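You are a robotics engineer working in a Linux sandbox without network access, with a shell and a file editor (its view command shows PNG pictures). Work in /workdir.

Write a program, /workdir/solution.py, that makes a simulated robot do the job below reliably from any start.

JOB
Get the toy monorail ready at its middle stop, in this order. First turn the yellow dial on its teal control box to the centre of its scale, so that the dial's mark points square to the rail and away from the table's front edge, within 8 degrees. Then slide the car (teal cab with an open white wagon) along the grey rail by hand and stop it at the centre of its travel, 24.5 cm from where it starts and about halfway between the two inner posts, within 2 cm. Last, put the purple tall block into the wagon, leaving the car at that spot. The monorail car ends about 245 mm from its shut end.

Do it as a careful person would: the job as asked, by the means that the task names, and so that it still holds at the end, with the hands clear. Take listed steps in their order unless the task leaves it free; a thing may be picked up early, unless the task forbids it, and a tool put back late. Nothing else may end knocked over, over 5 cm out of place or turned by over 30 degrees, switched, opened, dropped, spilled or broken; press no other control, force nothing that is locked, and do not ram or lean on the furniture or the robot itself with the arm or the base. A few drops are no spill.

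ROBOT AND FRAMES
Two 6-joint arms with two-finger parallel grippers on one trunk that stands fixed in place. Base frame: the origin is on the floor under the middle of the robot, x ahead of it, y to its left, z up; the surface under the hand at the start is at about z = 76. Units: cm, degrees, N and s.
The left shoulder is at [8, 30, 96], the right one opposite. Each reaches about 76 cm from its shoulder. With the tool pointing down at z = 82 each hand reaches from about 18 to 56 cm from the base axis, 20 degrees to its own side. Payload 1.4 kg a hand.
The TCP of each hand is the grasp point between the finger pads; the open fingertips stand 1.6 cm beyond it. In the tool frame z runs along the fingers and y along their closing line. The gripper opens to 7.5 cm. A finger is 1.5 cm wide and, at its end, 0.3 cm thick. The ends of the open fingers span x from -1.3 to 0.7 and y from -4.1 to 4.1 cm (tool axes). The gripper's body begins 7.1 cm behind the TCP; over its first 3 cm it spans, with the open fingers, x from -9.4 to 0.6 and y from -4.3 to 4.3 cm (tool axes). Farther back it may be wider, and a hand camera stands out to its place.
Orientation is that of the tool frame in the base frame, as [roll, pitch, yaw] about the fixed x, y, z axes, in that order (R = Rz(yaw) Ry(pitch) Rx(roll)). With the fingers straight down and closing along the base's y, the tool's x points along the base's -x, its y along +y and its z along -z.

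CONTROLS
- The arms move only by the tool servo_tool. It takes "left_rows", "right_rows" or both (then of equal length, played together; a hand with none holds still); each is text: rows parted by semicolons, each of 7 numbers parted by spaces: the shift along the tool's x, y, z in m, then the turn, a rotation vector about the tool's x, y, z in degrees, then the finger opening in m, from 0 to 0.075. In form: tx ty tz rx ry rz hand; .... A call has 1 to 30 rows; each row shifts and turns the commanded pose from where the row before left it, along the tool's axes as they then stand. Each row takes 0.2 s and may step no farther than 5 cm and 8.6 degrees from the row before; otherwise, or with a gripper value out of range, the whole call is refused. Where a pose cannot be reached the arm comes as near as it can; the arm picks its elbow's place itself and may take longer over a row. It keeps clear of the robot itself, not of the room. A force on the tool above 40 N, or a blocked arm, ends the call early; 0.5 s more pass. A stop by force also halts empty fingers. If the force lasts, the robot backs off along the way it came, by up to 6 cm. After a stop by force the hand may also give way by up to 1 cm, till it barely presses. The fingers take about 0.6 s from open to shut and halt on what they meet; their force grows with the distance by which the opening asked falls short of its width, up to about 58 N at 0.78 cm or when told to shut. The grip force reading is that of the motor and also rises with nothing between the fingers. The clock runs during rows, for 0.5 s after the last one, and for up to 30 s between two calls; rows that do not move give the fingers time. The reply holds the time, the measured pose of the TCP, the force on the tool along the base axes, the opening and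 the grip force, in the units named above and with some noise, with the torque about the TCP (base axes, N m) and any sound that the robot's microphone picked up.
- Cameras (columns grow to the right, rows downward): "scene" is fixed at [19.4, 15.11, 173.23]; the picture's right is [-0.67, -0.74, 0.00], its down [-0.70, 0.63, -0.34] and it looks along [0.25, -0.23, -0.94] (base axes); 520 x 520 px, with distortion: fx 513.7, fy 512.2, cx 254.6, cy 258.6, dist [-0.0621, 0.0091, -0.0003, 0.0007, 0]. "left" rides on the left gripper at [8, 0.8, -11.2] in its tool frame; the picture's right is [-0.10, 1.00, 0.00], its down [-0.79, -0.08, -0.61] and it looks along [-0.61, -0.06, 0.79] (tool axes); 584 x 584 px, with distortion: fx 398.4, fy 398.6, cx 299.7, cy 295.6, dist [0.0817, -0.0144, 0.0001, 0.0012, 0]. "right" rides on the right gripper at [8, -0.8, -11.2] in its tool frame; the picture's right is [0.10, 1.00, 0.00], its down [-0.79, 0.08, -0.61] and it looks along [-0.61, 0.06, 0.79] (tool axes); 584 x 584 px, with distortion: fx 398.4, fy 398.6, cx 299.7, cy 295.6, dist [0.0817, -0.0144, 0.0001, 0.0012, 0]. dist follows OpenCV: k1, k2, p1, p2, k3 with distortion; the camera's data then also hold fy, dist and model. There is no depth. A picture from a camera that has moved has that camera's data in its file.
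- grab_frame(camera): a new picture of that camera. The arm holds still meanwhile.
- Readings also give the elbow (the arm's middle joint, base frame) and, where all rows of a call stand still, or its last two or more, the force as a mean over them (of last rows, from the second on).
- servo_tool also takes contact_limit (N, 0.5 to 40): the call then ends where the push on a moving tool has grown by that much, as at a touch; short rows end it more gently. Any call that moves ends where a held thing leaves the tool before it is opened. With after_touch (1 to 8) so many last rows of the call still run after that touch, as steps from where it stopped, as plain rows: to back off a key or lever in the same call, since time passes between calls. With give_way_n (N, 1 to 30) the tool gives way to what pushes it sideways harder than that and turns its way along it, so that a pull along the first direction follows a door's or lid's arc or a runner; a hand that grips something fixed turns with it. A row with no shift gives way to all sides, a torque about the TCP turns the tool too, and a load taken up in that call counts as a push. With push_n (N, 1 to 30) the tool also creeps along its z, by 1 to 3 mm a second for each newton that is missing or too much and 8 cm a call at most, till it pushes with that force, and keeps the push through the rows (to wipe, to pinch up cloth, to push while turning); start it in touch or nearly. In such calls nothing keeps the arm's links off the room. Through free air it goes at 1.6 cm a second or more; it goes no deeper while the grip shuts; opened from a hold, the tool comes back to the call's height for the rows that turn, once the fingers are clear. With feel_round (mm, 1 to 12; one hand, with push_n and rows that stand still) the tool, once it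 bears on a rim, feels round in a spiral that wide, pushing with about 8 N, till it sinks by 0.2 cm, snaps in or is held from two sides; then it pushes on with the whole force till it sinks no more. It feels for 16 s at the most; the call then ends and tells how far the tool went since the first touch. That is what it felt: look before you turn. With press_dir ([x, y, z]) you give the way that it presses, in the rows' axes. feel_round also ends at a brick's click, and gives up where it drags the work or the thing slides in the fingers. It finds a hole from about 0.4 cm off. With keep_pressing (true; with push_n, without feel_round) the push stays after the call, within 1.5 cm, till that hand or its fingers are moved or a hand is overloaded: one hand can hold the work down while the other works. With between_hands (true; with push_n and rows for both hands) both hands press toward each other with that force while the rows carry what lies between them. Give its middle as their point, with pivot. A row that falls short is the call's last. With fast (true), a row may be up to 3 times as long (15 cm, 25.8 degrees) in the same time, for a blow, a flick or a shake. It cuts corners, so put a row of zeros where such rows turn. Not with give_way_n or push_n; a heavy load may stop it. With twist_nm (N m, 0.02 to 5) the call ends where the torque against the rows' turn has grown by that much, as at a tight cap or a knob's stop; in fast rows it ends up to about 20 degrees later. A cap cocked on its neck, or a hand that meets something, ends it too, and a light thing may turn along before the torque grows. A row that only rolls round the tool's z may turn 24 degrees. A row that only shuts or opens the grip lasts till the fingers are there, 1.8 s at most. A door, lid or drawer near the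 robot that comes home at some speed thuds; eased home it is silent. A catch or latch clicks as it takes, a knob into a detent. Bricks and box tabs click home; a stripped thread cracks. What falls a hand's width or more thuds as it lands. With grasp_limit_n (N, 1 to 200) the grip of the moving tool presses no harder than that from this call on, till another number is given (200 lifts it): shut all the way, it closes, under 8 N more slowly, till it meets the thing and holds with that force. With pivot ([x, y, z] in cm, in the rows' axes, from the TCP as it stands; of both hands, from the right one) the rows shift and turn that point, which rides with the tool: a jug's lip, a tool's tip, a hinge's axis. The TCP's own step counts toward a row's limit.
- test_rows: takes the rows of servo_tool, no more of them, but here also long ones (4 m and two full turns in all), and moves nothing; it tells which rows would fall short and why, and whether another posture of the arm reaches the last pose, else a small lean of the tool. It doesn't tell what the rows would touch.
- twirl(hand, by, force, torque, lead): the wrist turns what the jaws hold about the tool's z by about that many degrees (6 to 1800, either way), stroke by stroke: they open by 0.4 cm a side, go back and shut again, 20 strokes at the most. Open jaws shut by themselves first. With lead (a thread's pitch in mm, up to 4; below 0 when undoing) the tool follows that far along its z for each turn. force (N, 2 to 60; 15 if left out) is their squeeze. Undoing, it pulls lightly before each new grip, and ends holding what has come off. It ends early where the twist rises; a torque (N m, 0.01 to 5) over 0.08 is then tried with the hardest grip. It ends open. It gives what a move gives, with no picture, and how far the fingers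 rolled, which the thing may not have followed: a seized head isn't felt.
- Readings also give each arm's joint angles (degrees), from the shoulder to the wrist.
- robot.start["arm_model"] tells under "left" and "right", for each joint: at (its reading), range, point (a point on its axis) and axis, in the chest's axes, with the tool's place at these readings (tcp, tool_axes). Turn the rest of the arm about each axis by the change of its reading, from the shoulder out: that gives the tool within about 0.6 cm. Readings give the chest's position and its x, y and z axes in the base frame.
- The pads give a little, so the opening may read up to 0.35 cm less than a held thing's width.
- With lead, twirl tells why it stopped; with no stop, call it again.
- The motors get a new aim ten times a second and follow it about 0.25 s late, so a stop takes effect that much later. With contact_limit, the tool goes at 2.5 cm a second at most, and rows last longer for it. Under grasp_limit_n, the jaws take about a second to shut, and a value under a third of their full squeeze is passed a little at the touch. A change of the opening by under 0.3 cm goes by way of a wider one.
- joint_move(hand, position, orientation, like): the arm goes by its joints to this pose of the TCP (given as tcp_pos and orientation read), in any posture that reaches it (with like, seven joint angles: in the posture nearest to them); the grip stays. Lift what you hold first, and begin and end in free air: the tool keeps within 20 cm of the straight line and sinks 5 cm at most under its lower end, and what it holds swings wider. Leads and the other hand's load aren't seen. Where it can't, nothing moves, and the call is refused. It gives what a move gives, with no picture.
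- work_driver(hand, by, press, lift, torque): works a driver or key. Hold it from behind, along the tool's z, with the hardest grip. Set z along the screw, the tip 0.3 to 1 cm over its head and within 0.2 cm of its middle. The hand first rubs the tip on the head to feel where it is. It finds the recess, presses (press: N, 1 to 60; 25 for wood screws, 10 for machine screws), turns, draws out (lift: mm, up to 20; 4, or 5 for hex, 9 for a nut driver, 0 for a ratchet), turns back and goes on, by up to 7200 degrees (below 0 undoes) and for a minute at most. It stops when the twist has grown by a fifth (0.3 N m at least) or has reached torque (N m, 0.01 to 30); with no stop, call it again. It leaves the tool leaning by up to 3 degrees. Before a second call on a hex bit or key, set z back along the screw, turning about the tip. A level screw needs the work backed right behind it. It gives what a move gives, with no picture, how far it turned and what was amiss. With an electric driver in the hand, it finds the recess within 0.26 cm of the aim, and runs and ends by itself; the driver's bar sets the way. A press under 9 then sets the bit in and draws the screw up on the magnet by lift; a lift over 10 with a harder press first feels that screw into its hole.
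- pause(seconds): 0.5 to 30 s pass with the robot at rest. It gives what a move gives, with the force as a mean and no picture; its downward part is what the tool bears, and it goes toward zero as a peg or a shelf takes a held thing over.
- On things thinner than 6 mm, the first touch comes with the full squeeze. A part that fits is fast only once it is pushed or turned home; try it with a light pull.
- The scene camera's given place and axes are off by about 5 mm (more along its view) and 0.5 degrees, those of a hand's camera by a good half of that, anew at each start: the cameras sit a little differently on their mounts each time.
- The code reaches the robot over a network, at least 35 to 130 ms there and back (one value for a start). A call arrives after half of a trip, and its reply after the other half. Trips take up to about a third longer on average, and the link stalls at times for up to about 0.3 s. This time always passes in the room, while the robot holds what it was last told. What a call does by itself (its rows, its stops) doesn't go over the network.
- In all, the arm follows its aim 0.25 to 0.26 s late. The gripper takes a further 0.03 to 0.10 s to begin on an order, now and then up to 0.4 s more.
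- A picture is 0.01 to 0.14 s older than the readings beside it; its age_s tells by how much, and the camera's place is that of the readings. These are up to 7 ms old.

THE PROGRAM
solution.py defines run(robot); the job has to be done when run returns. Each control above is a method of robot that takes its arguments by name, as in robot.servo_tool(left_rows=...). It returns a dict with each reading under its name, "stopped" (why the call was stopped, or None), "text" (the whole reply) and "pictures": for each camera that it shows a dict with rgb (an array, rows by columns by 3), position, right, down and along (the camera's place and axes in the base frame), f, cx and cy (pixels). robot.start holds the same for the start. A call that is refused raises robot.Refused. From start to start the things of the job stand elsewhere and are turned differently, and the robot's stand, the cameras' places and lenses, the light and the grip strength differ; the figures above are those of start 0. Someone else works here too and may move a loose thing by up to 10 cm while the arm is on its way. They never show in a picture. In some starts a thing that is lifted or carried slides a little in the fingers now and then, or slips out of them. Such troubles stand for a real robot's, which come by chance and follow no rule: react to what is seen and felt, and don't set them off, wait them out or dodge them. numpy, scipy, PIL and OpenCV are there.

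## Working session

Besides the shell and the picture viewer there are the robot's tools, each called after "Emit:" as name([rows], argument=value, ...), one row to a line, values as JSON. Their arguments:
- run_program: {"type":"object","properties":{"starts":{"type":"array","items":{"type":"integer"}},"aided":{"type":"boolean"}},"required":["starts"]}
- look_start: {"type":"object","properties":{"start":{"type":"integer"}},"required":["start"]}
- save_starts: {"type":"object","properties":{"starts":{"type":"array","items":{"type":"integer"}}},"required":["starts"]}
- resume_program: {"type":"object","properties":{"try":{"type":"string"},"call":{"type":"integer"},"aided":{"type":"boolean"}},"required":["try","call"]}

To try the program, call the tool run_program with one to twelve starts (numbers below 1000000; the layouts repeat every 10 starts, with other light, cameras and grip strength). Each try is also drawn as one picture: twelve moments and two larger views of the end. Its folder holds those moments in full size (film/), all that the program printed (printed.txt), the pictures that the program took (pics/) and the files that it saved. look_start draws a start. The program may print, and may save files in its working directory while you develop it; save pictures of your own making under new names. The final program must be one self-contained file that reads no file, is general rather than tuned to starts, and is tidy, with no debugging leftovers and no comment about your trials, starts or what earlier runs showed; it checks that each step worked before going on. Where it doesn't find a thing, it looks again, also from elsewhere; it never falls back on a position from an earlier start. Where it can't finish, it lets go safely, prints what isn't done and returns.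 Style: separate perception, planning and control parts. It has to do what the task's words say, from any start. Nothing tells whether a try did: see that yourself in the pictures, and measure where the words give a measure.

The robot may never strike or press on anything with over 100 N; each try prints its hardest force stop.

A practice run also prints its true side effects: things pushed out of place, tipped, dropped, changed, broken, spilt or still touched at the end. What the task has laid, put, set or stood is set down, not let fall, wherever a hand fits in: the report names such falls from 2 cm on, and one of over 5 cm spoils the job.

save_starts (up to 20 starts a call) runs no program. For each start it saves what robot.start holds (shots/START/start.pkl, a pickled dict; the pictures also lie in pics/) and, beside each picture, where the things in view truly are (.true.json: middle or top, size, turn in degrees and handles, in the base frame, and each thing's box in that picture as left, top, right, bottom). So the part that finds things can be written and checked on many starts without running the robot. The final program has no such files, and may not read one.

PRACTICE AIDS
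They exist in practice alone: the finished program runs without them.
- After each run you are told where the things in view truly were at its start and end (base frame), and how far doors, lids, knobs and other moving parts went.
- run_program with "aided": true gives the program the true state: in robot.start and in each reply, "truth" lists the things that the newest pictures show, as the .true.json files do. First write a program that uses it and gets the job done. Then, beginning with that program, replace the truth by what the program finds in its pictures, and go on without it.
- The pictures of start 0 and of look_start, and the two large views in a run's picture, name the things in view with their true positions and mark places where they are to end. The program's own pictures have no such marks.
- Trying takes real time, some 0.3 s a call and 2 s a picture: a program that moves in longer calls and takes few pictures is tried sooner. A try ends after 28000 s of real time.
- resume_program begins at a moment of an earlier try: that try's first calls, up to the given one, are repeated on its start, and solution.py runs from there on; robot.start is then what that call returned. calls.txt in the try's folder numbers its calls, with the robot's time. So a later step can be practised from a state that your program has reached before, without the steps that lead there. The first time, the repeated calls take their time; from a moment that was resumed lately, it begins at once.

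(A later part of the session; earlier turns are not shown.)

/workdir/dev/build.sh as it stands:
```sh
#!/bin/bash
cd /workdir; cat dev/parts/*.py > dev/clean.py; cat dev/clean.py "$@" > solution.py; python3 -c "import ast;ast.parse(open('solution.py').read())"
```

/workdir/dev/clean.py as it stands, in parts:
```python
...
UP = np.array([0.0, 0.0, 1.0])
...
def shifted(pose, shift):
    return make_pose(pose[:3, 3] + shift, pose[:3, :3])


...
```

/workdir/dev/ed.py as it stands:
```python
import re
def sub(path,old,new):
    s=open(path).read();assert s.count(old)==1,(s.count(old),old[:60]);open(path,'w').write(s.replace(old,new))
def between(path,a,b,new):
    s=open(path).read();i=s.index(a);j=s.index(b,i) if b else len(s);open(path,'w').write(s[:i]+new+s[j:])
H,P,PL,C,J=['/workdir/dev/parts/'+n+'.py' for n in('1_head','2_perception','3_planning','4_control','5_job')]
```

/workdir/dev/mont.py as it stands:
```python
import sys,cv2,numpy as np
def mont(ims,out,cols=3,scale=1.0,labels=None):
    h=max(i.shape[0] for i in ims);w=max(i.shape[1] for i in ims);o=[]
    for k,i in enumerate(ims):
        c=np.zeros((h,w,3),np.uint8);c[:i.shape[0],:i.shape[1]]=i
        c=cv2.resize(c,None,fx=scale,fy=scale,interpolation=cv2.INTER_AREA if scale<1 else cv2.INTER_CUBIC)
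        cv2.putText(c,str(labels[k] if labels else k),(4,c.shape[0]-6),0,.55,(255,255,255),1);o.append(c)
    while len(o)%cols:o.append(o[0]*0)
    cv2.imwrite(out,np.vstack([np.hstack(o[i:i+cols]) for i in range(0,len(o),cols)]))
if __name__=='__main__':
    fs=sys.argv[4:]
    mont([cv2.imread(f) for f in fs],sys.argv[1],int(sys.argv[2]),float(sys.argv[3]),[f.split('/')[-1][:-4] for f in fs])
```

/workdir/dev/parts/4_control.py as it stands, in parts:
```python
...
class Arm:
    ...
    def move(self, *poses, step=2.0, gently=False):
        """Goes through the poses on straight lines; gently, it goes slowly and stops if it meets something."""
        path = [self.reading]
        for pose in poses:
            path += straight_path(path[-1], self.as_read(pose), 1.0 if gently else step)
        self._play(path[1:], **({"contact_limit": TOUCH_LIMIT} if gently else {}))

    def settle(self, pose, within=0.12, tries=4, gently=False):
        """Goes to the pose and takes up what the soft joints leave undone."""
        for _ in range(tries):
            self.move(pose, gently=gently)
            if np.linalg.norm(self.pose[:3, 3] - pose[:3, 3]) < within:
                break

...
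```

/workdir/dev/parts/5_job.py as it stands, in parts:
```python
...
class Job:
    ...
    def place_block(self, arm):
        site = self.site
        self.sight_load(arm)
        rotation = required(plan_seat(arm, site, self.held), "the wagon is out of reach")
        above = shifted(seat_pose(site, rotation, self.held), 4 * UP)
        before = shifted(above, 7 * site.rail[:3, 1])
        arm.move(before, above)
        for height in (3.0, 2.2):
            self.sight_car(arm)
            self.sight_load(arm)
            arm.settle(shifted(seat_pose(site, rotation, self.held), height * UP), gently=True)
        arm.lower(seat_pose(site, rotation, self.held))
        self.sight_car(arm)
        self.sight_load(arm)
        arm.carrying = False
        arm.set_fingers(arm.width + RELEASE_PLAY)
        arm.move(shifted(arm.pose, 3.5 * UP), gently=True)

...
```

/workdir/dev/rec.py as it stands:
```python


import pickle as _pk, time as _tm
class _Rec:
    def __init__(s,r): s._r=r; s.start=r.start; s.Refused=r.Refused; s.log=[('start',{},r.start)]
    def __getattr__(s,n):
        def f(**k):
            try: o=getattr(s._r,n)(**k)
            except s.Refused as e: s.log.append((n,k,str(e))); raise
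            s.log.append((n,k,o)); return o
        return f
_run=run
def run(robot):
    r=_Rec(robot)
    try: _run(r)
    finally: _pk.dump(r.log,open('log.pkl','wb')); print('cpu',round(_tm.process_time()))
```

View /workdir/dev/a.png

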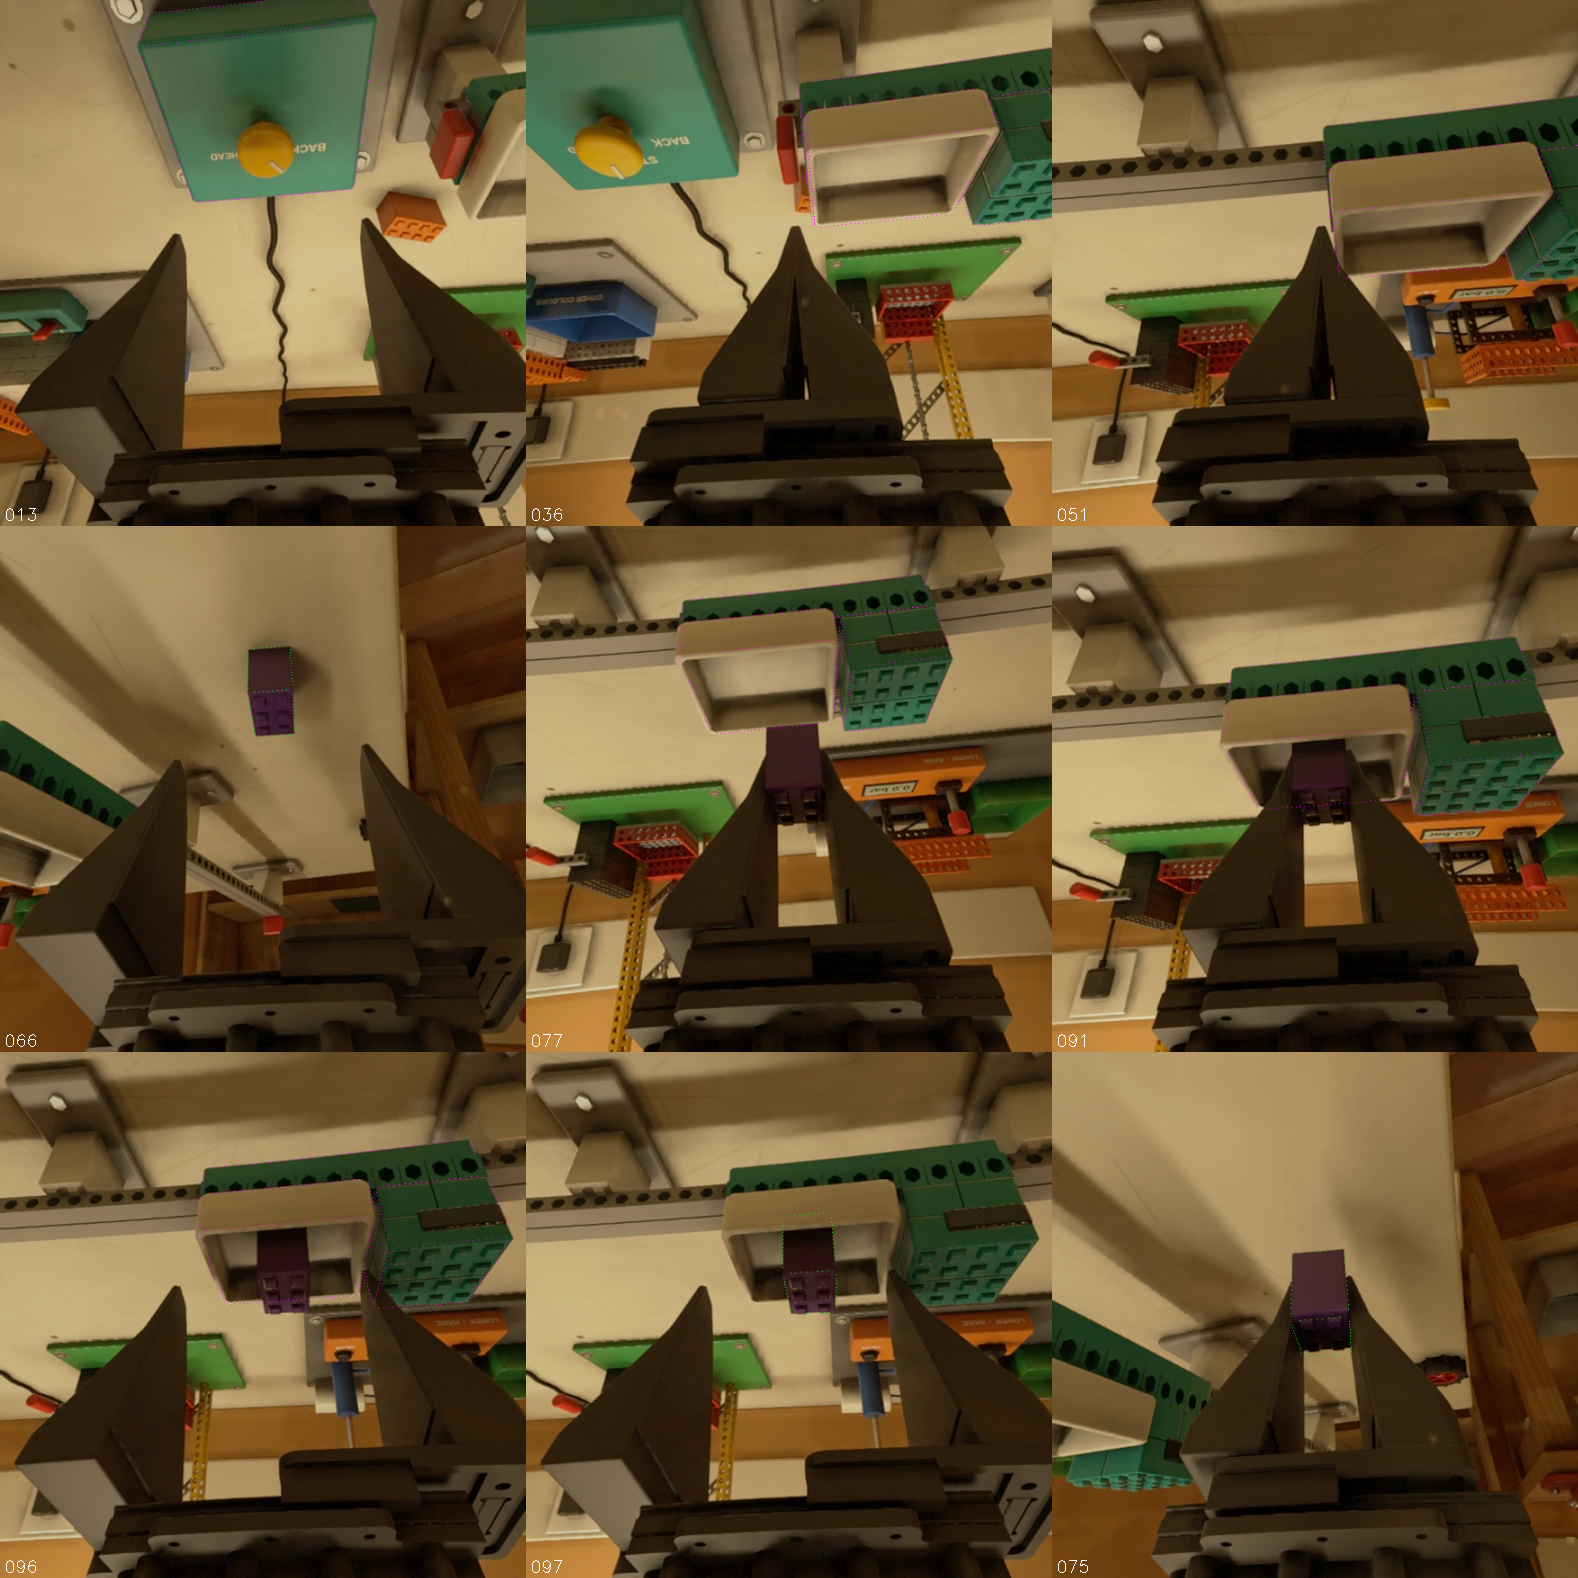

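```bash
cd /workdir && python3 - <<'EOF'
import sys;sys.path.insert(0,'dev')
from ed import *
sub(J,"arm.move(shifted(arm.pose, 3.5 * UP), gently=True)","arm.settle(shifted(arm.pose, 4 * UP), within=0.6, tries=2, gently=True)")
EOF
dev/build.sh dev/rec.py
```

```text
(no output)
```

Emit:
run_program(starts=[1,2,3,4,6,7])

```text
start 1: the program ran to its end; ended at 168 s after 128 calls; force stops 0; side effects: none; picture: runs/007_start1/film.png
truly, at the start (base frame, cm): monorail speed dial middle [40.3, -26.2, 81.4], turned to -40.0 degrees (shut -60.0, open 60.0); monorail car middle [51.1, -15.3, 83.1], slid to 0.0 (shut 0.0, open 49.0); 30 mm tall block middle [59.4, 5.9, 77.5], turned 173.0 degrees; monorail wagon top [49.1, -17.4, 83.4], turned -135.0 degrees; 40 mm tall block middle [54.5, -26.2, 77.5], turned -155.0 degrees; 30 mm tall block middle [24.8, -41.8, 77.5], turned -121.0 degrees; 40 mm tall block middle [36.5, -9.3, 77.5], turned 108.0 degrees; 27 mm gear middle [18.4, -32.5, 76.4], turned 135.0 degrees; 30 mm tall block middle [22.0, -47.4, 77.5], turned -129.0 degrees; 50 mm tall block middle [41.2, -4.8, 77.5], turned 152.0 degrees; model lift crank middle [66.0, -37.2, 82.2], turned to -0.0 degrees (shut 0.0, open 360.0); monorail cord middle [61.1, -48.5, 77.7]; 28 mm wheel middle [52.0, 4.3, 76.7], turned -122.0 degrees; test table second drawer middle [55.7, -14.7, 66.0], slid to 0.0 (shut 0.0, open 33.0); 40 mm axle middle [47.2, 1.6, 76.3], turned -16.0 degrees; 30 mm tall block middle [16.3, -50.3, 77.5], turned -137.0 degrees
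truly, at the end (base frame, cm): monorail speed dial middle [40.3, -26.2, 81.4], turned to -0.5 degrees (shut -60.0, open 60.0); monorail car middle [68.8, 2.4, 83.1], slid to 25.02 (shut 0.0, open 49.0); 30 mm tall block middle [66.8, 0.5, 84.9], turned 135.0 degrees; monorail wagon top [66.8, 0.3, 83.4], turned -135.0 degrees; 30 mm tall block middle [16.3, -50.3, 77.5], turned -137.0 degrees; 28 mm wheel middle [52.0, 4.3, 76.7], turned -122.0 degrees; 30 mm tall block middle [13.5, -55.9, 77.5], turned -145.0 degrees; 30 mm tall block middle [22.0, -47.4, 77.5], turned -129.0 degrees; 47 mm gear middle [4.2, -46.7, 76.4], turned 135.0 degrees; 30 mm tall block middle [24.8, -41.8, 77.5], turned -121.0 degrees; 30 mm tall block middle [76.4, -2.9, 77.5], turned -125.0 degrees; 50 mm tall block middle [41.2, -4.8, 77.5], turned 152.0 degrees; colour sorter sort button middle [30.2, -63.4, 79.6], slid to -0.0 (shut 0.0, open 0.3); 27 mm gear middle [18.4, -32.5, 76.4], turned 135.0 degrees; colour sorter switch middle [37.4, -55.0, 80.4], turned to -0.0 degrees (shut 0.0, open 50.0); test table third drawer middle [21.8, -48.7, 66.0], slid to 0.0 (shut 0.0, open 33.0)
truly, parts that move: monorail speed dial turns from -60 (shut) to 60 (open) degrees: -40 at the start, -40.1 to -0.5 on the way, -0.5 at the end; monorail car slides from 0 (shut) to 490 (open) mm: 0 at the start, 0 to 250.7 on the way, 250.2 at the end; model lift crank turns from 0 (shut) to 360 (open) degrees: -0 at the start, -0 to -0 on the way, -0 at the end; test table second drawer slides from 0 (shut) to 330 (open) mm: 0 at the start, 0 to 0 on the way, 0 at the end; test table third drawer slides from 0 (shut) to 330 (open) mm: 0 at the start, 0 to 0 on the way, 0 at the end; colour sorter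 fork slides from -80 (shut) to 80 (open) mm: 0 at the start, 0 to 0 on the way, 0 at the end; gearbox rig motor switch turns from 0 (shut) to 50 (open) degrees: -0 at the start, -0 to -0 on the way, -0 at the end; gearbox rig input gear turns from 0 (shut) to 360 (open) degrees: 0 at the start, 0 to 0 on the way, 0 at the end
The dial stands -0.0 degrees from the centre of its scale.
The car stands 24.8 cm from its shut end.
load_block, attempt 1: the car is not in sight
load_block, attempt 2: the block is not in the wagon
load_block, attempt 3: the block is out of reach
cpu 10

start 2: the program ran to its end; ended at 118 s after 84 calls; force stops 0; side effects: rail load is still touched; picture: runs/007_start2/film.png
truly, at the start (base frame, cm): monorail speed dial middle [47.4, -19.1, 81.4], turned to -40.0 degrees (shut -60.0, open 60.0); monorail car middle [58.2, -8.3, 83.1], slid to 0.0 (shut 0.0, open 49.0); 30 mm tall block middle [67.0, 22.6, 77.5], turned 89.0 degrees; monorail wagon top [56.1, -10.3, 83.4], turned -135.0 degrees; 30 mm tall block middle [30.5, -40.2, 77.5], turned -121.0 degrees; 27 mm gear middle [25.5, -25.5, 76.4], turned 135.0 degrees; 30 mm tall block middle [27.6, -45.9, 77.5], turned -129.0 degrees; 40 mm tall block middle [60.2, -24.7, 77.5], turned -155.0 degrees; 40 mm tall block middle [42.2, -7.7, 77.5], turned 108.0 degrees; test table third drawer middle [28.9, -41.6, 66.0], slid to 0.0 (shut 0.0, open 33.0); 30 mm tall block middle [22.0, -48.7, 77.5], turned -137.0 degrees; 30 mm building block middle [14.9, -36.0, 76.8], turned 135.0 degrees; 50 mm tall block middle [46.9, -3.2, 77.5], turned 152.0 degrees; monorail cord middle [68.1, -41.4, 77.7]; 28 mm wheel middle [57.6, 5.9, 76.7], turned -122.0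 degrees; 40 mm axle middle [52.9, 3.1, 76.3], turned -16.0 degrees
truly, at the end (base frame, cm): monorail speed dial middle [47.4, -19.1, 81.4], turned to 0.1 degrees (shut -60.0, open 60.0); monorail car middle [75.6, 9.1, 83.1], slid to 24.62 (shut 0.0, open 49.0); 30 mm tall block middle [67.1, 22.4, 80.5], turned 89.0 degrees; monorail wagon top [73.6, 7.1, 83.4], turned -135.0 degrees; 44 mm wheel middle [78.1, 27.9, 76.7], turned 61.0 degrees; 30 mm tall block middle [22.0, -48.7, 77.5], turned -137.0 degrees; 28 mm wheel middle [57.6, 5.9, 76.7], turned -122.0 degrees; 30 mm building block middle [14.9, -36.0, 76.8], turned 135.0 degrees; 30 mm tall block middle [27.6, -45.9, 77.5], turned -129.0 degrees; 30 mm tall block middle [19.2, -54.4, 77.5], turned -145.0 degrees; 30 mm tall block middle [30.5, -40.2, 77.5], turned -121.0 degrees; 40 mm axle middle [52.9, 3.1, 76.3], turned -16.0 degrees; test table first drawer middle [85.4, 15.0, 66.0], slid to 0.0 (shut 0.0, open 33.0); 27 mm gear middle [25.5, -25.5, 76.4], turned 135.0 degrees; 30 mm tall block middle [82.1, -1.3, 77.5], turned -125.0 degrees; colour sorter sort button middle [37.3, -56.4, 79.6], slid to -0.0 (shut 0.0, open 0.3)
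truly, parts that move: monorail speed dial turns from -60 (shut) to 60 (open) degrees: -40 at the start, -40.1 to 0.1 on the way, 0.1 at the end; monorail car slides from 0 (shut) to 490 (open) mm: 0 at the start, 0 to 246.2 on the way, 246.2 at the end; test table third drawer slides from 0 (shut) to 330 (open) mm: 0 at the start, 0 to 0 on the way, 0 at the end; colour sorter fork slides from -80 (shut) to 80 (open) mm: 0 at the start, 0 to 0 on the way, 0 at the end; colour sorter sort button slides from 0 (shut) to 3 (open) mm: -0 at the start, -0 to -0 on the way, -0 at the end; colour sorter switch turns from 0 (shut) to 50 (open) degrees: -0 at the start, -0 to -0 on the way, -0 at the end; model lift crank turns from 0 (shut) to 360 (open) degrees: -0 at the start, -0 to -0 on the way, -0 at the end; test table second drawer slides from 0 (shut) to 330 (open) mm: 0 at the start, 0 to 0 on the way, 0 at the end
The dial stands -0.2 degrees from the centre of its scale.
The car stands 24.5 cm from its shut end.
load_block, attempt 1: the wagon is out of reach
load_block, attempt 2: the wagon is out of reach
load_block, attempt 3: the wagon is out of reach
load_block, attempt 4: the wagon is out of reach
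load_block, attempt 5: the wagon is out of reach
load_block, attempt 6: the wagon is out of reach
Not done: loading the block
cpu 15

start 3: the program ran to its end; ended at 138 s after 109 calls; force stops 0; side effects: none; picture: runs/007_start3/film.png
truly, at the start (base frame, cm): monorail speed dial middle [40.3, -19.1, 81.4], turned to -40.0 degrees (shut -60.0, open 60.0); monorail car middle [51.1, -8.3, 83.1], slid to 0.0 (shut 0.0, open 49.0); 30 mm tall block middle [57.1, 19.9, 77.5], turned -177.0 degrees; monorail wagon top [49.1, -10.3, 83.4], turned -135.0 degrees; 30 mm tall block middle [29.1, -39.0, 77.5], turned -121.0 degrees; 40 mm tall block middle [58.8, -23.4, 77.5], turned -155.0 degrees; 27 mm gear middle [18.4, -25.5, 76.4], turned 135.0 degrees; 40 mm tall block middle [40.7, -6.5, 77.5], turned 108.0 degrees; monorail cord middle [61.1, -41.4, 77.7]; model lift crank middle [66.0, -30.1, 82.2], turned to -0.0 degrees (shut 0.0, open 360.0); 28 mm wheel middle [56.1, 7.2, 76.7], turned -122.0 degrees; 40 mm axle middle [51.5, 4.4, 76.3], turned -16.0 degrees; 50 mm tall block middle [45.4, -2.0, 77.5], turned 152.0 degrees; test table second drawer middle [55.7, -7.6, 66.0], slid to 0.0 (shut 0.0, open 33.0); 44 mm wheel middle [76.7, 29.1, 76.7], turned 61.0 degrees; model lift cage middle [78.5, -29.0, 80.3], slid to -0.0 (shut 0.0, open 28.0)
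truly, at the end (base frame, cm): monorail speed dial middle [40.3, -19.1, 81.4], turned to -0.9 degrees (shut -60.0, open 60.0); monorail car middle [68.3, 8.9, 83.1], slid to 24.32 (shut 0.0, open 49.0); 30 mm tall block middle [66.5, 7.0, 84.9], turned 134.0 degrees; monorail wagon top [66.3, 6.9, 83.4], turned -135.0 degrees; 30 mm tall block middle [20.6, -47.4, 77.5], turned -137.0 degrees; 30 mm tall block middle [17.7, -53.1, 77.5], turned -145.0 degrees; 30 mm tall block middle [26.2, -44.6, 77.5], turned -129.0 degrees; colour sorter sort button middle [30.2, -56.4, 79.6], slid to -0.0 (shut 0.0, open 0.3); 30 mm tall block middle [29.1, -39.0, 77.5], turned -121.0 degrees; colour sorter switch middle [37.4, -47.9, 80.4], turned to -0.0 degrees (shut 0.0, open 50.0); 27 mm gear middle [18.4, -25.5, 76.4], turned 135.0 degrees; gearbox rig output gear middle [12.1, -90.6, 85.0], turned to 0.0 degrees (shut 0.0, open 360.0)
truly, parts that move: monorail speed dial turns from -60 (shut) to 60 (open) degrees: -40 at the start, -40.2 to -0.9 on the way, -0.9 at the end; monorail car slides from 0 (shut) to 490 (open) mm: 0 at the start, 0 to 243.2 on the way, 243.2 at the end; model lift crank turns from 0 (shut) to 360 (open) degrees: -0 at the start, -0 to -0 on the way, -0 at the end; test table second drawer slides from 0 (shut) to 330 (open) mm: 0 at the start, 0 to 0 on the way, 0 at the end; model lift cage slides from 0 (shut) to 280 (open) mm: -0 at the start, -0 to -0 on the way, -0 at the end; colour sorter switch turns from 0 (shut) to 50 (open) degrees: -0 at the start, -0 to -0 on the way, -0 at the end; colour sorter fork slides from -80 (shut) to 80 (open) mm: 0 at the start, 0 to 0 on the way, 0 at the end; air tipper vent button slides from 0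 (shut) to 3 (open) mm: -0 at the start, -0 to -0 on the way, -0 at the end
The dial stands 0.6 degrees from the centre of its scale.
The car stands 24.2 cm from its shut end.
The block is in the wagon, and the car 24.3 cm from its shut end.
cpu 7

start 4: the program ran to its end; ended at 178 s after 129 calls; force stops 0; side effects: none; picture: runs/007_start4/film.png
truly, at the start (base frame, cm): monorail speed dial middle [43.8, -22.6, 81.4], turned to -40.0 degrees (shut -60.0, open 60.0); monorail car middle [54.7, -11.8, 83.1], slid to 0.0 (shut 0.0, open 49.0); 30 mm tall block middle [60.4, 14.3, 77.5], turned 12.0 degrees; monorail wagon top [52.6, -13.9, 83.4], turned -135.0 degrees; 40 mm tall block middle [57.1, -27.7, 77.5], turned -155.0 degrees; 27 mm gear middle [21.9, -29.0, 76.4], turned 135.0 degrees; 40 mm tall block middle [39.2, -10.7, 77.5], turned 108.0 degrees; colour sorter switch middle [41.0, -51.4, 80.4], turned to -0.0 degrees (shut 0.0, open 50.0); 50 mm tall block middle [43.8, -6.2, 77.5], turned 152.0 degrees; model lift crank middle [69.6, -33.7, 82.2], turned to -0.0 degrees (shut 0.0, open 360.0); monorail cord middle [64.6, -44.9, 77.7]; 28 mm wheel middle [54.6, 2.8, 76.7], turned -122.0 degrees; 40 mm axle middle [49.9, 0.1, 76.3], turned -16.0 degrees; test table second drawer middle [59.3, -11.2, 66.0], slid to 0.0 (shut 0.0, open 33.0); colour sorter fork middle [47.2, -65.6, 84.5], slid to 0.0 (shut -8.0, open 8.0); 44 mm wheel middle [75.0, 24.8, 76.7], turned 61.0 degrees
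truly, at the end (base frame, cm): monorail speed dial middle [43.8, -22.6, 81.4], turned to -0.7 degrees (shut -60.0, open 60.0); monorail car middle [72.7, 6.3, 83.1], slid to 25.53 (shut 0.0, open 49.0); 30 mm tall block middle [70.2, 4.3, 84.9], turned -38.0 degrees; monorail wagon top [70.7, 4.2, 83.4], turned -135.0 degrees; 28 mm wheel middle [54.6, 2.8, 76.7], turned -122.0 degrees; 30 mm tall block middle [19.0, -51.8, 77.5], turned -137.0 degrees; 30 mm tall block middle [24.6, -48.9, 77.5], turned -129.0 degrees; 30 mm tall block middle [16.1, -57.4, 77.5], turned -145.0 degrees; 47 mm gear middle [7.8, -43.1, 76.4], turned 135.0 degrees; 30 mm tall block middle [27.4, -43.3, 77.5], turned -121.0 degrees; 40 mm axle middle [49.9, 0.1, 76.3], turned -16.0 degrees; 30 mm tall block middle [79.1, -4.4, 77.5], turned -125.0 degrees; colour sorter sort button middle [33.7, -59.9, 79.6], slid to -0.0 (shut 0.0, open 0.3); 27 mm gear middle [21.9, -29.0, 76.4], turned 135.0 degrees; 50 mm tall block middle [43.8, -6.2, 77.5], turned 152.0 degrees; colour sorter switch middle [41.0, -51.4, 80.4], turned to -0.0 degrees (shut 0.0, open 50.0)
truly, parts that move: monorail speed dial turns from -60 (shut) to 60 (open) degrees: -40 at the start, -40.2 to -0.7 on the way, -0.7 at the end; monorail car slides from 0 (shut) to 490 (open) mm: 0 at the start, 0 to 255.3 on the way, 255.3 at the end; colour sorter switch turns from 0 (shut) to 50 (open) degrees: -0 at the start, -0 to -0 on the way, -0 at the end; model lift crank turns from 0 (shut) to 360 (open) degrees: -0 at the start, -0 to -0 on the way, -0 at the end; test table second drawer slides from 0 (shut) to 330 (open) mm: 0 at the start, 0 to 0 on the way, 0 at the end; colour sorter fork slides from -80 (shut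) to 80 (open) mm: 0 at the start, 0 to 0 on the way, 0 at the end; model lift cage slides from 0 (shut) to 280 (open) mm: -0 at the start, -0 to -0 on the way, -0 at the end; air tipper vent button slides from 0 (shut) to 3 (open) mm: -0 at the start, -0 to -0 on the way, -0 at the end
The dial stands 0.6 degrees from the centre of its scale.
The car stands 25.1 cm from its shut end.
load_block, attempt 1: the car is not in sight
load_block, attempt 2: the block is not in sight
cpu 12

start 6: the program ran to its end; ended at 123 s after 105 calls; force stops 0; side effects: none; picture: runs/007_start6/film.png
truly, at the start (base frame, cm): monorail speed dial middle [47.0, 10.0, 81.4], turned to -40.0 degrees (shut -60.0, open 60.0); monorail car middle [47.0, 25.3, 83.1], slid to 0.0 (shut 0.0, open 49.0); 30 mm tall block middle [36.9, 53.3, 77.5], turned 44.0 degrees; monorail wagon top [47.0, 22.4, 83.4], turned -90.0 degrees; 50 mm tall block middle [35.4, 27.7, 77.5], turned -163.0 degrees; 47 mm gear middle [36.0, -30.0, 76.4], turned -180.0 degrees; 40 mm tall block middle [35.3, 21.2, 77.5], turned 153.0 degrees; 40 mm axle middle [35.2, 36.4, 76.3], turned 29.0 degrees; 30 mm tall block middle [52.0, -28.1, 77.5], turned -100.0 degrees; 30 mm tall block middle [50.0, -22.1, 77.5], turned -92.0 degrees; 30 mm building block middle [36.0, -18.1, 76.8], turned -180.0 degrees; 28 mm wheel middle [36.6, 41.7, 76.7], turned -77.0 degrees; 30 mm tall block middle [52.0, -16.1, 77.5], turned -84.0 degrees; 27 mm gear middle [36.0, -10.0, 76.4], turned -180.0 degrees; 40 mm tall block middle [60.0, 21.9, 77.5], turned -110.0 degrees; test table second drawer middle [49.8, 29.0, 66.0], slid to 0.0 (shut 0.0, open 33.0)
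truly, at the end (base frame, cm): monorail speed dial middle [47.0, 10.0, 81.4], turned to -0.4 degrees (shut -60.0, open 60.0); monorail car middle [47.0, 49.3, 83.1], slid to 23.96 (shut 0.0, open 49.0); 30 mm tall block middle [47.0, 46.4, 84.9], turned 0.0 degrees; monorail wagon top [47.0, 46.4, 83.4], turned -90.0 degrees; 28 mm wheel middle [36.6, 41.7, 76.7], turned -77.0 degrees; 40 mm axle middle [35.2, 36.4, 76.3], turned 29.0 degrees; 50 mm tall block middle [35.4, 27.7, 77.5], turned -163.0 degrees; 47 mm gear middle [36.0, -30.0, 76.4], turned -180.0 degrees; dynamo lamp crank middle [41.5, -63.7, 81.8], turned to 0.0 degrees (shut 0.0, open 360.0); 44 mm wheel middle [35.5, 71.8, 76.7], turned 106.0 degrees; 40 mm tall block middle [35.3, 21.2, 77.5], turned 153.0 degrees; 30 mm building block middle [36.0, -18.1, 76.8], turned -180.0 degrees; 30 mm tall block middle [52.0, -28.1, 77.5], turned -100.0 degrees
truly, parts that move: monorail speed dial turns from -60 (shut) to 60 (open) degrees: -40 at the start, -40 to -0.4 on the way, -0.4 at the end; monorail car slides from 0 (shut) to 490 (open) mm: 0 at the start, 0 to 239.6 on the way, 239.6 at the end; test table second drawer slides from 0 (shut) to 330 (open) mm: 0 at the start, 0 to 0 on the way, 0 at the end; test table third drawer slides from 0 (shut) to 330 (open) mm: 0 at the start, 0 to 0 on the way, 0 at the end; colour sorter sort button slides from 0 (shut) to 3 (open) mm: -0 at the start, -0 to -0 on the way, -0 at the end; test table fourth drawer slides from 0 (shut) to 330 (open) mm: 0 at the start, 0 to 0 on the way, 0 at the end; model lift crank turns from 0 (shut) to 360 (open) degrees: -0 at the start, -0 to -0 on the way, -0 at the end; colour sorter switch turns from 0 (shut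) to 50 (open) degrees: -0 at the start, -0 to -0 on the way, -0 at the end
The dial stands 0.2 degrees from the centre of its scale.
The car stands 23.7 cm from its shut end.
The block is in the wagon, and the car 23.7 cm from its shut end.
cpu 6

start 7: the program ran to its end; ended at 147 s after 121 calls; force stops 0; side effects: none; picture: runs/007_start7/film.png
truly, at the start (base frame, cm): monorail speed dial middle [43.8, -15.6, 81.4], turned to -40.0 degrees (shut -60.0, open 60.0); monorail car middle [54.7, -4.7, 83.1], slid to 0.0 (shut 0.0, open 49.0); 30 mm tall block middle [58.1, 17.5, 77.5], turned -56.0 degrees; monorail wagon top [52.6, -6.8, 83.4], turned -135.0 degrees; colour sorter switch middle [41.0, -44.4, 80.4], turned to -0.0 degrees (shut 0.0, open 50.0); 30 mm tall block middle [27.7, -35.9, 77.5], turned -121.0 degrees; 30 mm tall block middle [24.9, -41.6, 77.5], turned -129.0 degrees; 40 mm tall block middle [57.4, -20.4, 77.5], turned -155.0 degrees; 27 mm gear middle [21.9, -21.9, 76.4], turned 135.0 degrees; 28 mm wheel middle [54.9, 10.2, 76.7], turned -122.0 degrees; 40 mm axle middle [50.1, 7.4, 76.3], turned -16.0 degrees; test table third drawer middle [25.3, -38.0, 66.0], slid to 0.0 (shut 0.0, open 33.0); monorail cord middle [64.6, -37.9, 77.7]; 40 mm tall block middle [39.5, -3.4, 77.5], turned 108.0 degrees; model lift crank middle [69.6, -26.6, 82.2], turned to -0.0 degrees (shut 0.0, open 360.0); 50 mm tall block middle [44.1, 1.1, 77.5], turned 152.0 degrees
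truly, at the end (base frame, cm): monorail speed dial middle [43.8, -15.6, 81.4], turned to -0.3 degrees (shut -60.0, open 60.0); monorail car middle [72.0, 12.6, 83.1], slid to 24.47 (shut 0.0, open 49.0); 30 mm tall block middle [70.2, 10.6, 84.9], turned -31.0 degrees; monorail wagon top [69.9, 10.5, 83.4], turned -135.0 degrees; 30 mm tall block middle [19.2, -44.4, 77.5], turned -137.0 degrees; 30 mm tall block middle [16.4, -50.1, 77.5], turned -145.0 degrees; 30 mm tall block middle [24.9, -41.6, 77.5], turned -129.0 degrees; 30 mm tall block middle [27.7, -35.9, 77.5], turned -121.0 degrees; colour sorter sort button middle [33.7, -52.8, 79.6], slid to -0.0 (shut 0.0, open 0.3); colour sorter switch middle [41.0, -44.4, 80.4], turned to -0.0 degrees (shut 0.0, open 50.0); 27 mm gear middle [21.9, -21.9, 76.4], turned 135.0 degrees; test table third drawer middle [25.3, -38.0, 66.0], slid to 0.0 (shut 0.0, open 33.0); gearbox rig gear lever middle [10.1, -85.3, 84.4], turned to -0.0 degrees (shut -28.0, open 28.0); gearbox rig output gear middle [15.6, -87.0, 85.0], turned to 0.0 degrees (shut 0.0, open 360.0)
truly, parts that move: monorail speed dial turns from -60 (shut) to 60 (open) degrees: -40 at the start, -40.2 to -0.3 on the way, -0.3 at the end; monorail car slides from 0 (shut) to 490 (open) mm: 0 at the start, 0 to 245 on the way, 244.7 at the end; colour sorter switch turns from 0 (shut) to 50 (open) degrees: -0 at the start, -0 to -0 on the way, -0 at the end; test table third drawer slides from 0 (shut) to 330 (open) mm: 0 at the start, 0 to 0 on the way, 0 at the end; model lift crank turns from 0 (shut) to 360 (open) degrees: -0 at the start, -0 to -0 on the way, -0 at the end; test table second drawer slides from 0 (shut) to 330 (open) mm: 0 at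 the start, 0 to 0 on the way, 0 at the end; colour sorter fork slides from -80 (shut) to 80 (open) mm: 0 at the start, 0 to 0 on the way, 0 at the end; air tipper vent button slides from 0 (shut) to 3 (open) mm: -0 at the start, -0 to -0 on the way, -0 at the end
The dial stands -0.7 degrees from the centre of its scale.
The car stands 24.0 cm from its shut end.
load_block, attempt 1: stopped in row 1 (left hand): the force on the tool changed by as much as was asked; the commanded pose now lies on the row's line, as far along as the tool got
load_block, attempt 2: the car is not in sight
The block is in the wagon, and the car 24.0 cm from its shut end.
cpu 9
```

```bash
cd /workdir && python3 dev/replay.py runs/007_start1 -v | sed 's/  */ /g' | cut -c1-175 | awk '/The car stands/{f=1} f' | grep -v "park\|rise" | head -75; ls /tmp/v
```

```text
The car stands 24.8 cm from its shut end.
 66 spot_block purple [3. 2. 3.] at [36.07 9.15 1.5 ] rot [ 0. 0. 123.29] match 0.00
 67 89.3 l load_block>seek_block>set_fingers p[33.68 68.81 19.89] e[-0.03 0.04 0. ] r[0. 0. 0.] F[2.8 0.1 0.4] w7.47 
 68 93.8 l load_block>seek_block>travel p[33.68 16.23 14.53] e[ 0.43 0.67 -2.14] r[0.48 0.01 0.5 ] F[ 1. -4.7 1.4] w7.47 
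 69 94.5 l load_block>seek_block>travel>settle>move p[33.57 15.56 14.97] e[ 0.04 -0.13 0.04] r[-0.18 -0.25 0.13] F[ 3.2 -8. 2.7] w7.47 
 70 measure_block purple [3. 2. 3.] at [35.51 9.24 1.24] rot [ -0.11 0.57 127.35] match 0.96
 71 98.8 l load_block>pick_block>travel p[34.99 9.72 13.73] e[-0.14 -0.01 -1.42] r[ 1.47 0.47 -0.74] F[ 1.4 -6.1 0.3] w7.47 
 72 100.2 l load_block>pick_block>travel>settle>move p[35.25 9.44 8.54] e[ 0.24 -0.07 1.55] r[-1.68 -0.36 0.14] F[-1.8 4.5 2.5] w7.47 
 73 101.0 l load_block>pick_block>travel>settle>move p[35.05 9.78 6.87] e[-0.06 0.1 -0.11] r[-0.03 0.05 -0.07] F[1.3 0.3 2.1] w7.47 
 74 measure_block purple [3. 2. 3.] at [36.01 9.37 1.43] rot [ -0.12 -0.25 126.37] match 0.96
 75 103.6 l load_block>pick_block>set_fingers p[35.03 9.83 6.81] e[-0.02 0.05 -0.06] r[ 0.14 -0.03 0.07] F[0.1 1.5 2. ] w3.98 
 76 104.4 l load_block>pick_block>move p[35.23 9.71 6.15] e[-0.4 -0.12 -0.02] r[ 0.21 -0.18 0.04] F[-0.6 -1.8 0.9] w3.98 
 77 105.9 l load_block>pick_block>lower>settle>move p[35.95 9.78 4. ] e[0.35 0.01 0.23] r[-0.23 -0.21 0.3 ] F[-0.6 -0.4 2.8] w3.98 
 78 106.7 l load_block>pick_block>lower>settle>move p[35.81 9.83 3.89] e[ 0.17 -0.02 0.11] r[-0.18 0.05 -0.05] F[-0.8 -0.8 2. ] w3.98 
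 79 107.7 l load_block>pick_block>lower>settle>move p[35.66 10.03 2.47] e[ 0.04 0.21 -0.31] r[ 0.54 0.22 -0.04] F[-0.4 0.5 1.6] w3.98 
 80 108.5 l load_block>pick_block>lower>settle>move p[35.55 9.9 2.56] e[-0.1 0.04 -0.22] r[ 0.35 0.15 -0.12] F[-0.4 -0. 0.5] w3.98 
 81 109.3 l load_block>pick_block>lower>settle>move p[35.79 9.62 2.62] e[ 0.15 -0.22 0.44] r[-0.96 -0.22 0.03] F[-0.4 0.1 1.1] w3.98 
 82 110.1 l load_block>pick_block>lower>settle>move p[35.61 9.83 2.16] e[-0.03 -0.01 -0.01] r[-0.24 -0.04 -0.06] F[-0.7 1.1 1.4] w3.98 
 83 112.1 l load_block>pick_block>set_fingers p[35.61 9.85 2.02] e[-0.01 0.02 -0.14] r[ 0.22 0.02 -0.13] F[-0.2 2.1 1.4] w1.94 
 84 113.3 l load_block>pick_block>move p[35.57 10.05 5.05] e[-0.16 0.07 -1.12] r[ 0.71 0.14 -0.09] F[ 2.5 -4.5 -3.1] w1.94 
 85 fit purple [3. 2. 3.] at [35.74 9.79 4.15] rot [ -0.84 -1.16 -53.37] match 0.85
 86 115.8 l load_block>place_block>move p[37.44 0.37 14.93] e[ 0.04 -0.19 0.83] r[-0.32 -0.36 0.08] F[-6.2 14.2 -0.3] w1.94 
 87 find_near teal [10.96 5. 5.3 ] at [24.47 -0.14 0.24] rot [ 0. 0. -0.] match 0.00
load_block, attempt 1: the car is not in sight
 88 fit purple [3. 2. 3.] at [37.57 -0.33 14.03] rot [ -0.26 -0.18 -90.96] match 0.57
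 89 118.3 l load_block>place_block>move p[37.1 0.28 13.8 ] e[-0.14 0.04 -0.03] r[-0.01 0.19 -0.17] F[-1.8 6.9 -0.4] w1.94 
 90 find_near teal [10.96 5. 5.3 ] at [24.59 0.54 0.02] rot [ 0.36 0.69 -1.98] match 0.83
 91 fit purple [3. 2. 3.] at [37.28 -0.38 13.6 ] rot [ 0.43 -0.69 -88.66] match 0.85
 92 119.8 l load_block>place_block>settle>move p[37.09 0.4 12.86] e[-0.03 -0.17 0.62] r[-0.28 -0.15 0.72] F[ 0.4 -1.1 1.1] w1.94 
 93 120.6 l load_block>place_block>settle>move p[37.01 0.64 11.89] e[-0.13 0.03 -0.35] r[ 0.21 0.21 -0.18] F[-0.6 -0.5 2. ] w1.94 
 94 121.5 l load_block>place_block>settle>move p[37.08 0.68 11.89] e[-0.07 0.03 -0.36] r[0.31 0.22 0.02] F[ 3.1 -7.5 1. ] w1.94 
 95 122.3 l load_block>place_block>settle>move p[37.11 0.71 11.68] e[-0.05 0.06 -0.57] r[ 0.21 0.1 -0.11] F[ 0.1 -3.3 1.6] w1.94 
 96 find_near teal [10.96 5. 5.3 ] at [25.15 -0.19 0.21] rot [-1.21 -0.13 0.13] match 0.90
 97 fit purple [3. 2. 3.] at [36.8 -0.16 10.81] rot [ 1.72 1.95 -90.15] match 0.90
 98 123.4 l load_block>place_block>settle>move p[37.05 0.92 10.71] e[-0.19 0.11 -1.03] r[ 1.12 0.35 -0.1 ] F[-0.4 -2.5 -1.3] w1.94 
 99 124.4 l load_block>place_block>settle>move p[37.31 0.9 11.54] e[ 0.06 0.08 -0.21] r[0.22 0.03 0.01] F[ 0.5 -1.3 -1.7] w1.94 
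100 125.2 l load_block>place_block>settle>move p[37.31 0.88 11.58] e[ 0.07 0.07 -0.17] r[0.22 0.03 0.01] F[-1.1 0.8 -3. ] w1.94 
101 125.9 l load_block>place_block>settle>move p[37.41 0.68 12.2 ] e[ 0.17 -0.13 0.45] r[-0.79 -0.45 0.08] F[ 3.1 -7.6 -0.6] w1.94 
102 126.9 l load_block>place_block>lower>settle>move p[37.22 0.75 11.89] e[ 0. -0.03 0.74] r[-0.39 -0.24 -0.16] F[-4.2 7.8 -1.4] w1.94 
103 127.8 l load_block>place_block>lower>settle>move p[37.31 0.78 11.96] e[ 0.08 -0.01 0.81] r[-0.38 -0.13 -0.03] F[-0.5 2.6 0.1] w1.94 
104 129.1 l load_block>place_block>lower>settle>move p[37.39 0.74 10.71] e[ 0.17 -0.03 0.56] r[-0.79 -0.34 0.11] F[-2.1 3.7 1.6] w1.94 
105 129.9 l load_block>place_block>lower>settle>move p[37.12 0.85 9.72] e[-0.1 0.06 -0.43] r[ 0.42 0.24 -0.13] F[-4.4 7.6 1.4] w1.94 
106 130.7 l load_block>place_block>lower>settle>move p[37.24 0.68 9.9 ] e[ 0.01 -0.12 0.35] r[-0.18 -0.08 0.08] F[ 0.6 -2.1 1.6] w1.94 
107 131.9 l load_block>place_block>lower>settle>move p[37.22 0.71 9.52] e[-0.01 -0.08 -0.03] r[-0.08 -0.03 -0.01] F[-4.6 11.4 1.1] w1.94 
108 find_near teal [10.96 5. 5.3 ] at [24.7 -0.21 -0.23] rot [ 0.4 -0.35 0.81] match 0.86
109 fit purple [3. 2. 3.] at [37.44 0.14 8.94] rot [ -0.86 -0.63 -91.21] match 0.38
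110 133.9 l load_block>place_block>set_fingers p[37.45 0.81 9.77] e[0.04 0. 0.1 ] r[-0.2 -0.1 0.07] F[-0.5 0.1 -0.4] w2.64 
111 136.1 l load_block>place_block>settle>move p[37.31 1.08 11.41] e[-0.2 0.18 -2.36] r[1.82 0.81 0.01] F[ 4.2 -6.6 -2.1] w2.64 
112 137.8 l load_block>place_block>settle>move p[37.48 0.92 13.64] e[-0.02 0.05 -0.13] r[ 0.31 0.32 -0.11] F[ 2.5 -5.2 -1.4] w2.64 
113 139.6 l load_block>set_fingers p[37.43 0.98 13.47] e[-0.04 0.06 -0.17] r[0.2 0.11 0.03] F[-1.4 4.1 -0.4] w7.47 
114 find_near teal [10.96 5. 5.3 ] at [24.97 -0.08 0.08] rot [-0.04 -0.21 0.37] match 0.91
115 measure_block purple [3. 3. 2.] at [ 14.42 -41.64 1.07] rot [ -0.03 0. -42.46] match 0.64
load_block, attempt 2: the block is not in the wagon
119 spot_block purple [3. 2. 3.] at [37.44 0.04 8.9 ] rot [ 0. 0. 91.06] match 0.00
120 153.7 l load_block>seek_block>travel p[34.19 8.74 17.06] e[-0.58 0.03 -1.1 ] r[0.01 0.68 0.34] F[-3. 10. -1.7] w7.47 
121 154.4 l load_block>seek_block>travel>settle>move p[34.28 8.59 17.05] e[-0.05 -0.15 0.25] r[-0.25 0.17 -0.13] F[-2.9 9.8 -1.8] w7.47 
122 measure_block purple [3. 3. 2.] at [ 18.84 -34.6 0.83] rot [ 0.78 -0.1 41.15] match 0.68
load_block, attempt 3: the block is out of reach
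125 spot_block purple [3. 2. 3.] at [37.45 0.03 8.9 ] rot [ 0. 0. 91.06] match 0.00
126 166.7 l load_block>seek_block>travel p[34.1 9.1 17.14] e[-0.69 0.39 -1.02] r[0.11 0.05 0.05] F[-3.4 11.5 -2.1] w7.47 
127 167.5 l load_block>seek_block>travel>settle>move p[34.29 8.62 16.96] e[-0.05 -0.12 0.15] r[-0.2 0.03 -0. ] F[-3.8 11.3 -1.1] w7.47 
128 measure_block purple [3. 2. 3.] at [37.17 0.85 8.8 ] rot [-0.26 0.19 89.14] match 0.89
[(7, 'survey'), (11, 'sight_dial'), (14, 'sight_dial'), (28, 'sight_dial'), (32, 'survey_car'), (36, 'sight_car'), (42, 'sight_car'), (50, 'sight_car'), (52, 'sight_car'), (54
007.png
011.png
014.png
028.png
032.png
036.png
042.png
050.png
052.png
054.png
056.png
058.png
060.png
065.png
066.png
070.png
074.png
085.png
087.png
088.png
090.png
091.png
096.png
097.png
108.png
109.png
114.png
115.png
119.png
122.png
125.png
128.png
```

```bash
cd /workdir && cp /tmp/v/087.png /tmp/a1.png; cp /tmp/v/115.png /tmp/a2.png; cp /tmp/v/109.png /tmp/a3.png; python3 dev/replay.py runs/007_start4 -v | sed 's/  */ /g' | cut -c1-175 | awk '/The car stands/{f=1} f' | grep -v " p\[" ; cp -r /tmp/v /tmp/v4; python3 dev/replay.py runs/007_start7 -v | sed 's/  */ /g' | cut -c1-195 | awk '/The car stands/{f=1} f' | grep -B4 -A3 "attempt"
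```

```text
The car stands 25.1 cm from its shut end.
 76 spot_block purple [3. 2. 3.] at [37.22 14.42 1.5 ] rot [ 0. 0. -36.1] match 0.00
 80 measure_block purple [3. 2. 3.] at [36.94 14.48 0.8 ] rot [ -1.6 -0.04 -35.03] match 0.92
 84 measure_block purple [3. 2. 3.] at [37.2 14.58 1.28] rot [ 0.53 -0.21 -31.72] match 0.94
 94 fit purple [3. 2. 3.] at [37.3 14.71 3.94] rot [ 0.66 3.84 -31.48] match 0.86
 96 find_near teal [10.96 5. 5.3 ] at [24.91 -0.05 0.1 ] rot [0. 0. 0.] match 0.00
load_block, attempt 1: the car is not in sight
 97 fit purple [3. 2. 3.] at [37.74 0.23 14.3 ] rot [ -3.03 -2.74 -90.54] match 0.86
 99 find_near teal [10.96 5. 5.3 ] at [24.95 0.26 0.11] rot [-0.06 -0.2 -1.19] match 0.86
100 fit purple [3. 2. 3.] at [37.6 -0.29 12.36] rot [ -1.23 1.27 -89.28] match 0.64
105 find_near teal [10.96 5. 5.3 ] at [25.26 0.08 0.16] rot [-1.1 -0.04 0.15] match 0.89
106 fit purple [3. 2. 3.] at [37.28 -0.35 11.74] rot [ -1.81 -0.26 -91.11] match 0.86
114 find_near teal [10.96 5. 5.3 ] at [25.1 -0.06 -0.31] rot [ 0.9 -0.05 0.31] match 0.84
115 fit purple [3. 2. 3.] at [37.35 0.17 9.33] rot [ -3.35 -2.81 -90.79] match 0.48
120 find_near teal [10.96 5. 5.3 ] at [24.96 0.24 0.25] rot [ 0.24 0.29 -0.96] match 0.83
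121 measure_block: None
load_block, attempt 2: the block is not in sight
125 spot_block purple [3. 2. 3.] at [37.3 0.55 8.9 ] rot [ 0. 0. 99.65] match 0.00
129 measure_block purple [3. 3. 2.] at [37.45 -1.04 8.21] rot [ 0.06 -0.01 -71.58] match 0.75
[(7, 'survey'), (11, 'sight_dial'), (13, 'sight_dial'), (24, 'sight_dial'), (28, 'survey_car'), (32, 'sight_car'), (35, 'sight_car'), (43, 'sight_car'), (45, 'sight_car'), (47
 87 fit purple [3. 2. 3.] at [35.21 0.6 13.4 ] rot [ -0.78 -1.61 -81.75] match 0.48
 88 113.8 l load_block>place_block>settle>move p[35.98 0.59 13.85] e[-0.23 -0.18 0.95] r[-0.79 -0.98 1.17] F[-3.8 6.2 1.4] w1.95 
 89 114.8 l load_block>place_block>settle>move p[35.71 0.84 11.97] e[-0.52 0.13 -1.01] r[0.46 0.23 0.56] F[-4.8 7.4 -3.7] w1.95 stopped in row 1 (left hand): the force on the tool changed by as m
 90 116.4 l load_block>place_block>settle>move p[35.53 1.13 11.05] e[-0.18 0.3 -0.92] r[ 1.08 0.72 -0.08] F[-10. 17.7 -7.3] w1.95 
load_block, attempt 1: stopped in row 1 (left hand): the force on the tool changed by as much as was asked; the commanded pose now lies on the row's line, as far along as the tool got
 91 fit purple [3. 2. 3.] at [35.6 0.48 9.52] rot [ -0.13 0.92 -84.52] match 0.95
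 92 119.1 l load_block>place_block>move p[36.99 0.03 19.86] e[ 0.43 -0.64 5.45] r[-5.82 -3.67 -0.08] F[-1.2 4.1 2.1] w1.95 
 93 find_near teal [10.96 5. 5.3 ] at [24.01 0. 0. ] rot [0. 0. 0.] match 0.00
load_block, attempt 2: the car is not in sight
 94 fit purple [3. 2. 3.] at [37.13 -0.89 18.27] rot [ -7.26 -12.72 -84.31] match 0.96
 95 122.2 l load_block>place_block>move p[35.82 1.12 13.62] e[-0.03 0.03 -1.25] r[1.08 0.65 0.21] F[-3.5 9.3 -1.5] w1.95 
 96 find_near teal [10.96 5. 5.3 ] at [23.51 0.56 -0.67] rot [0.5 0.82 0.24] match 0.89
```

```bash
cd /workdir && python3 dev/mont.py dev/a.png 3 0.9 /tmp/a1.png /tmp/a2.png /tmp/a3.png /tmp/v4/{096,121,129}.png
```

```text
(no output)
```

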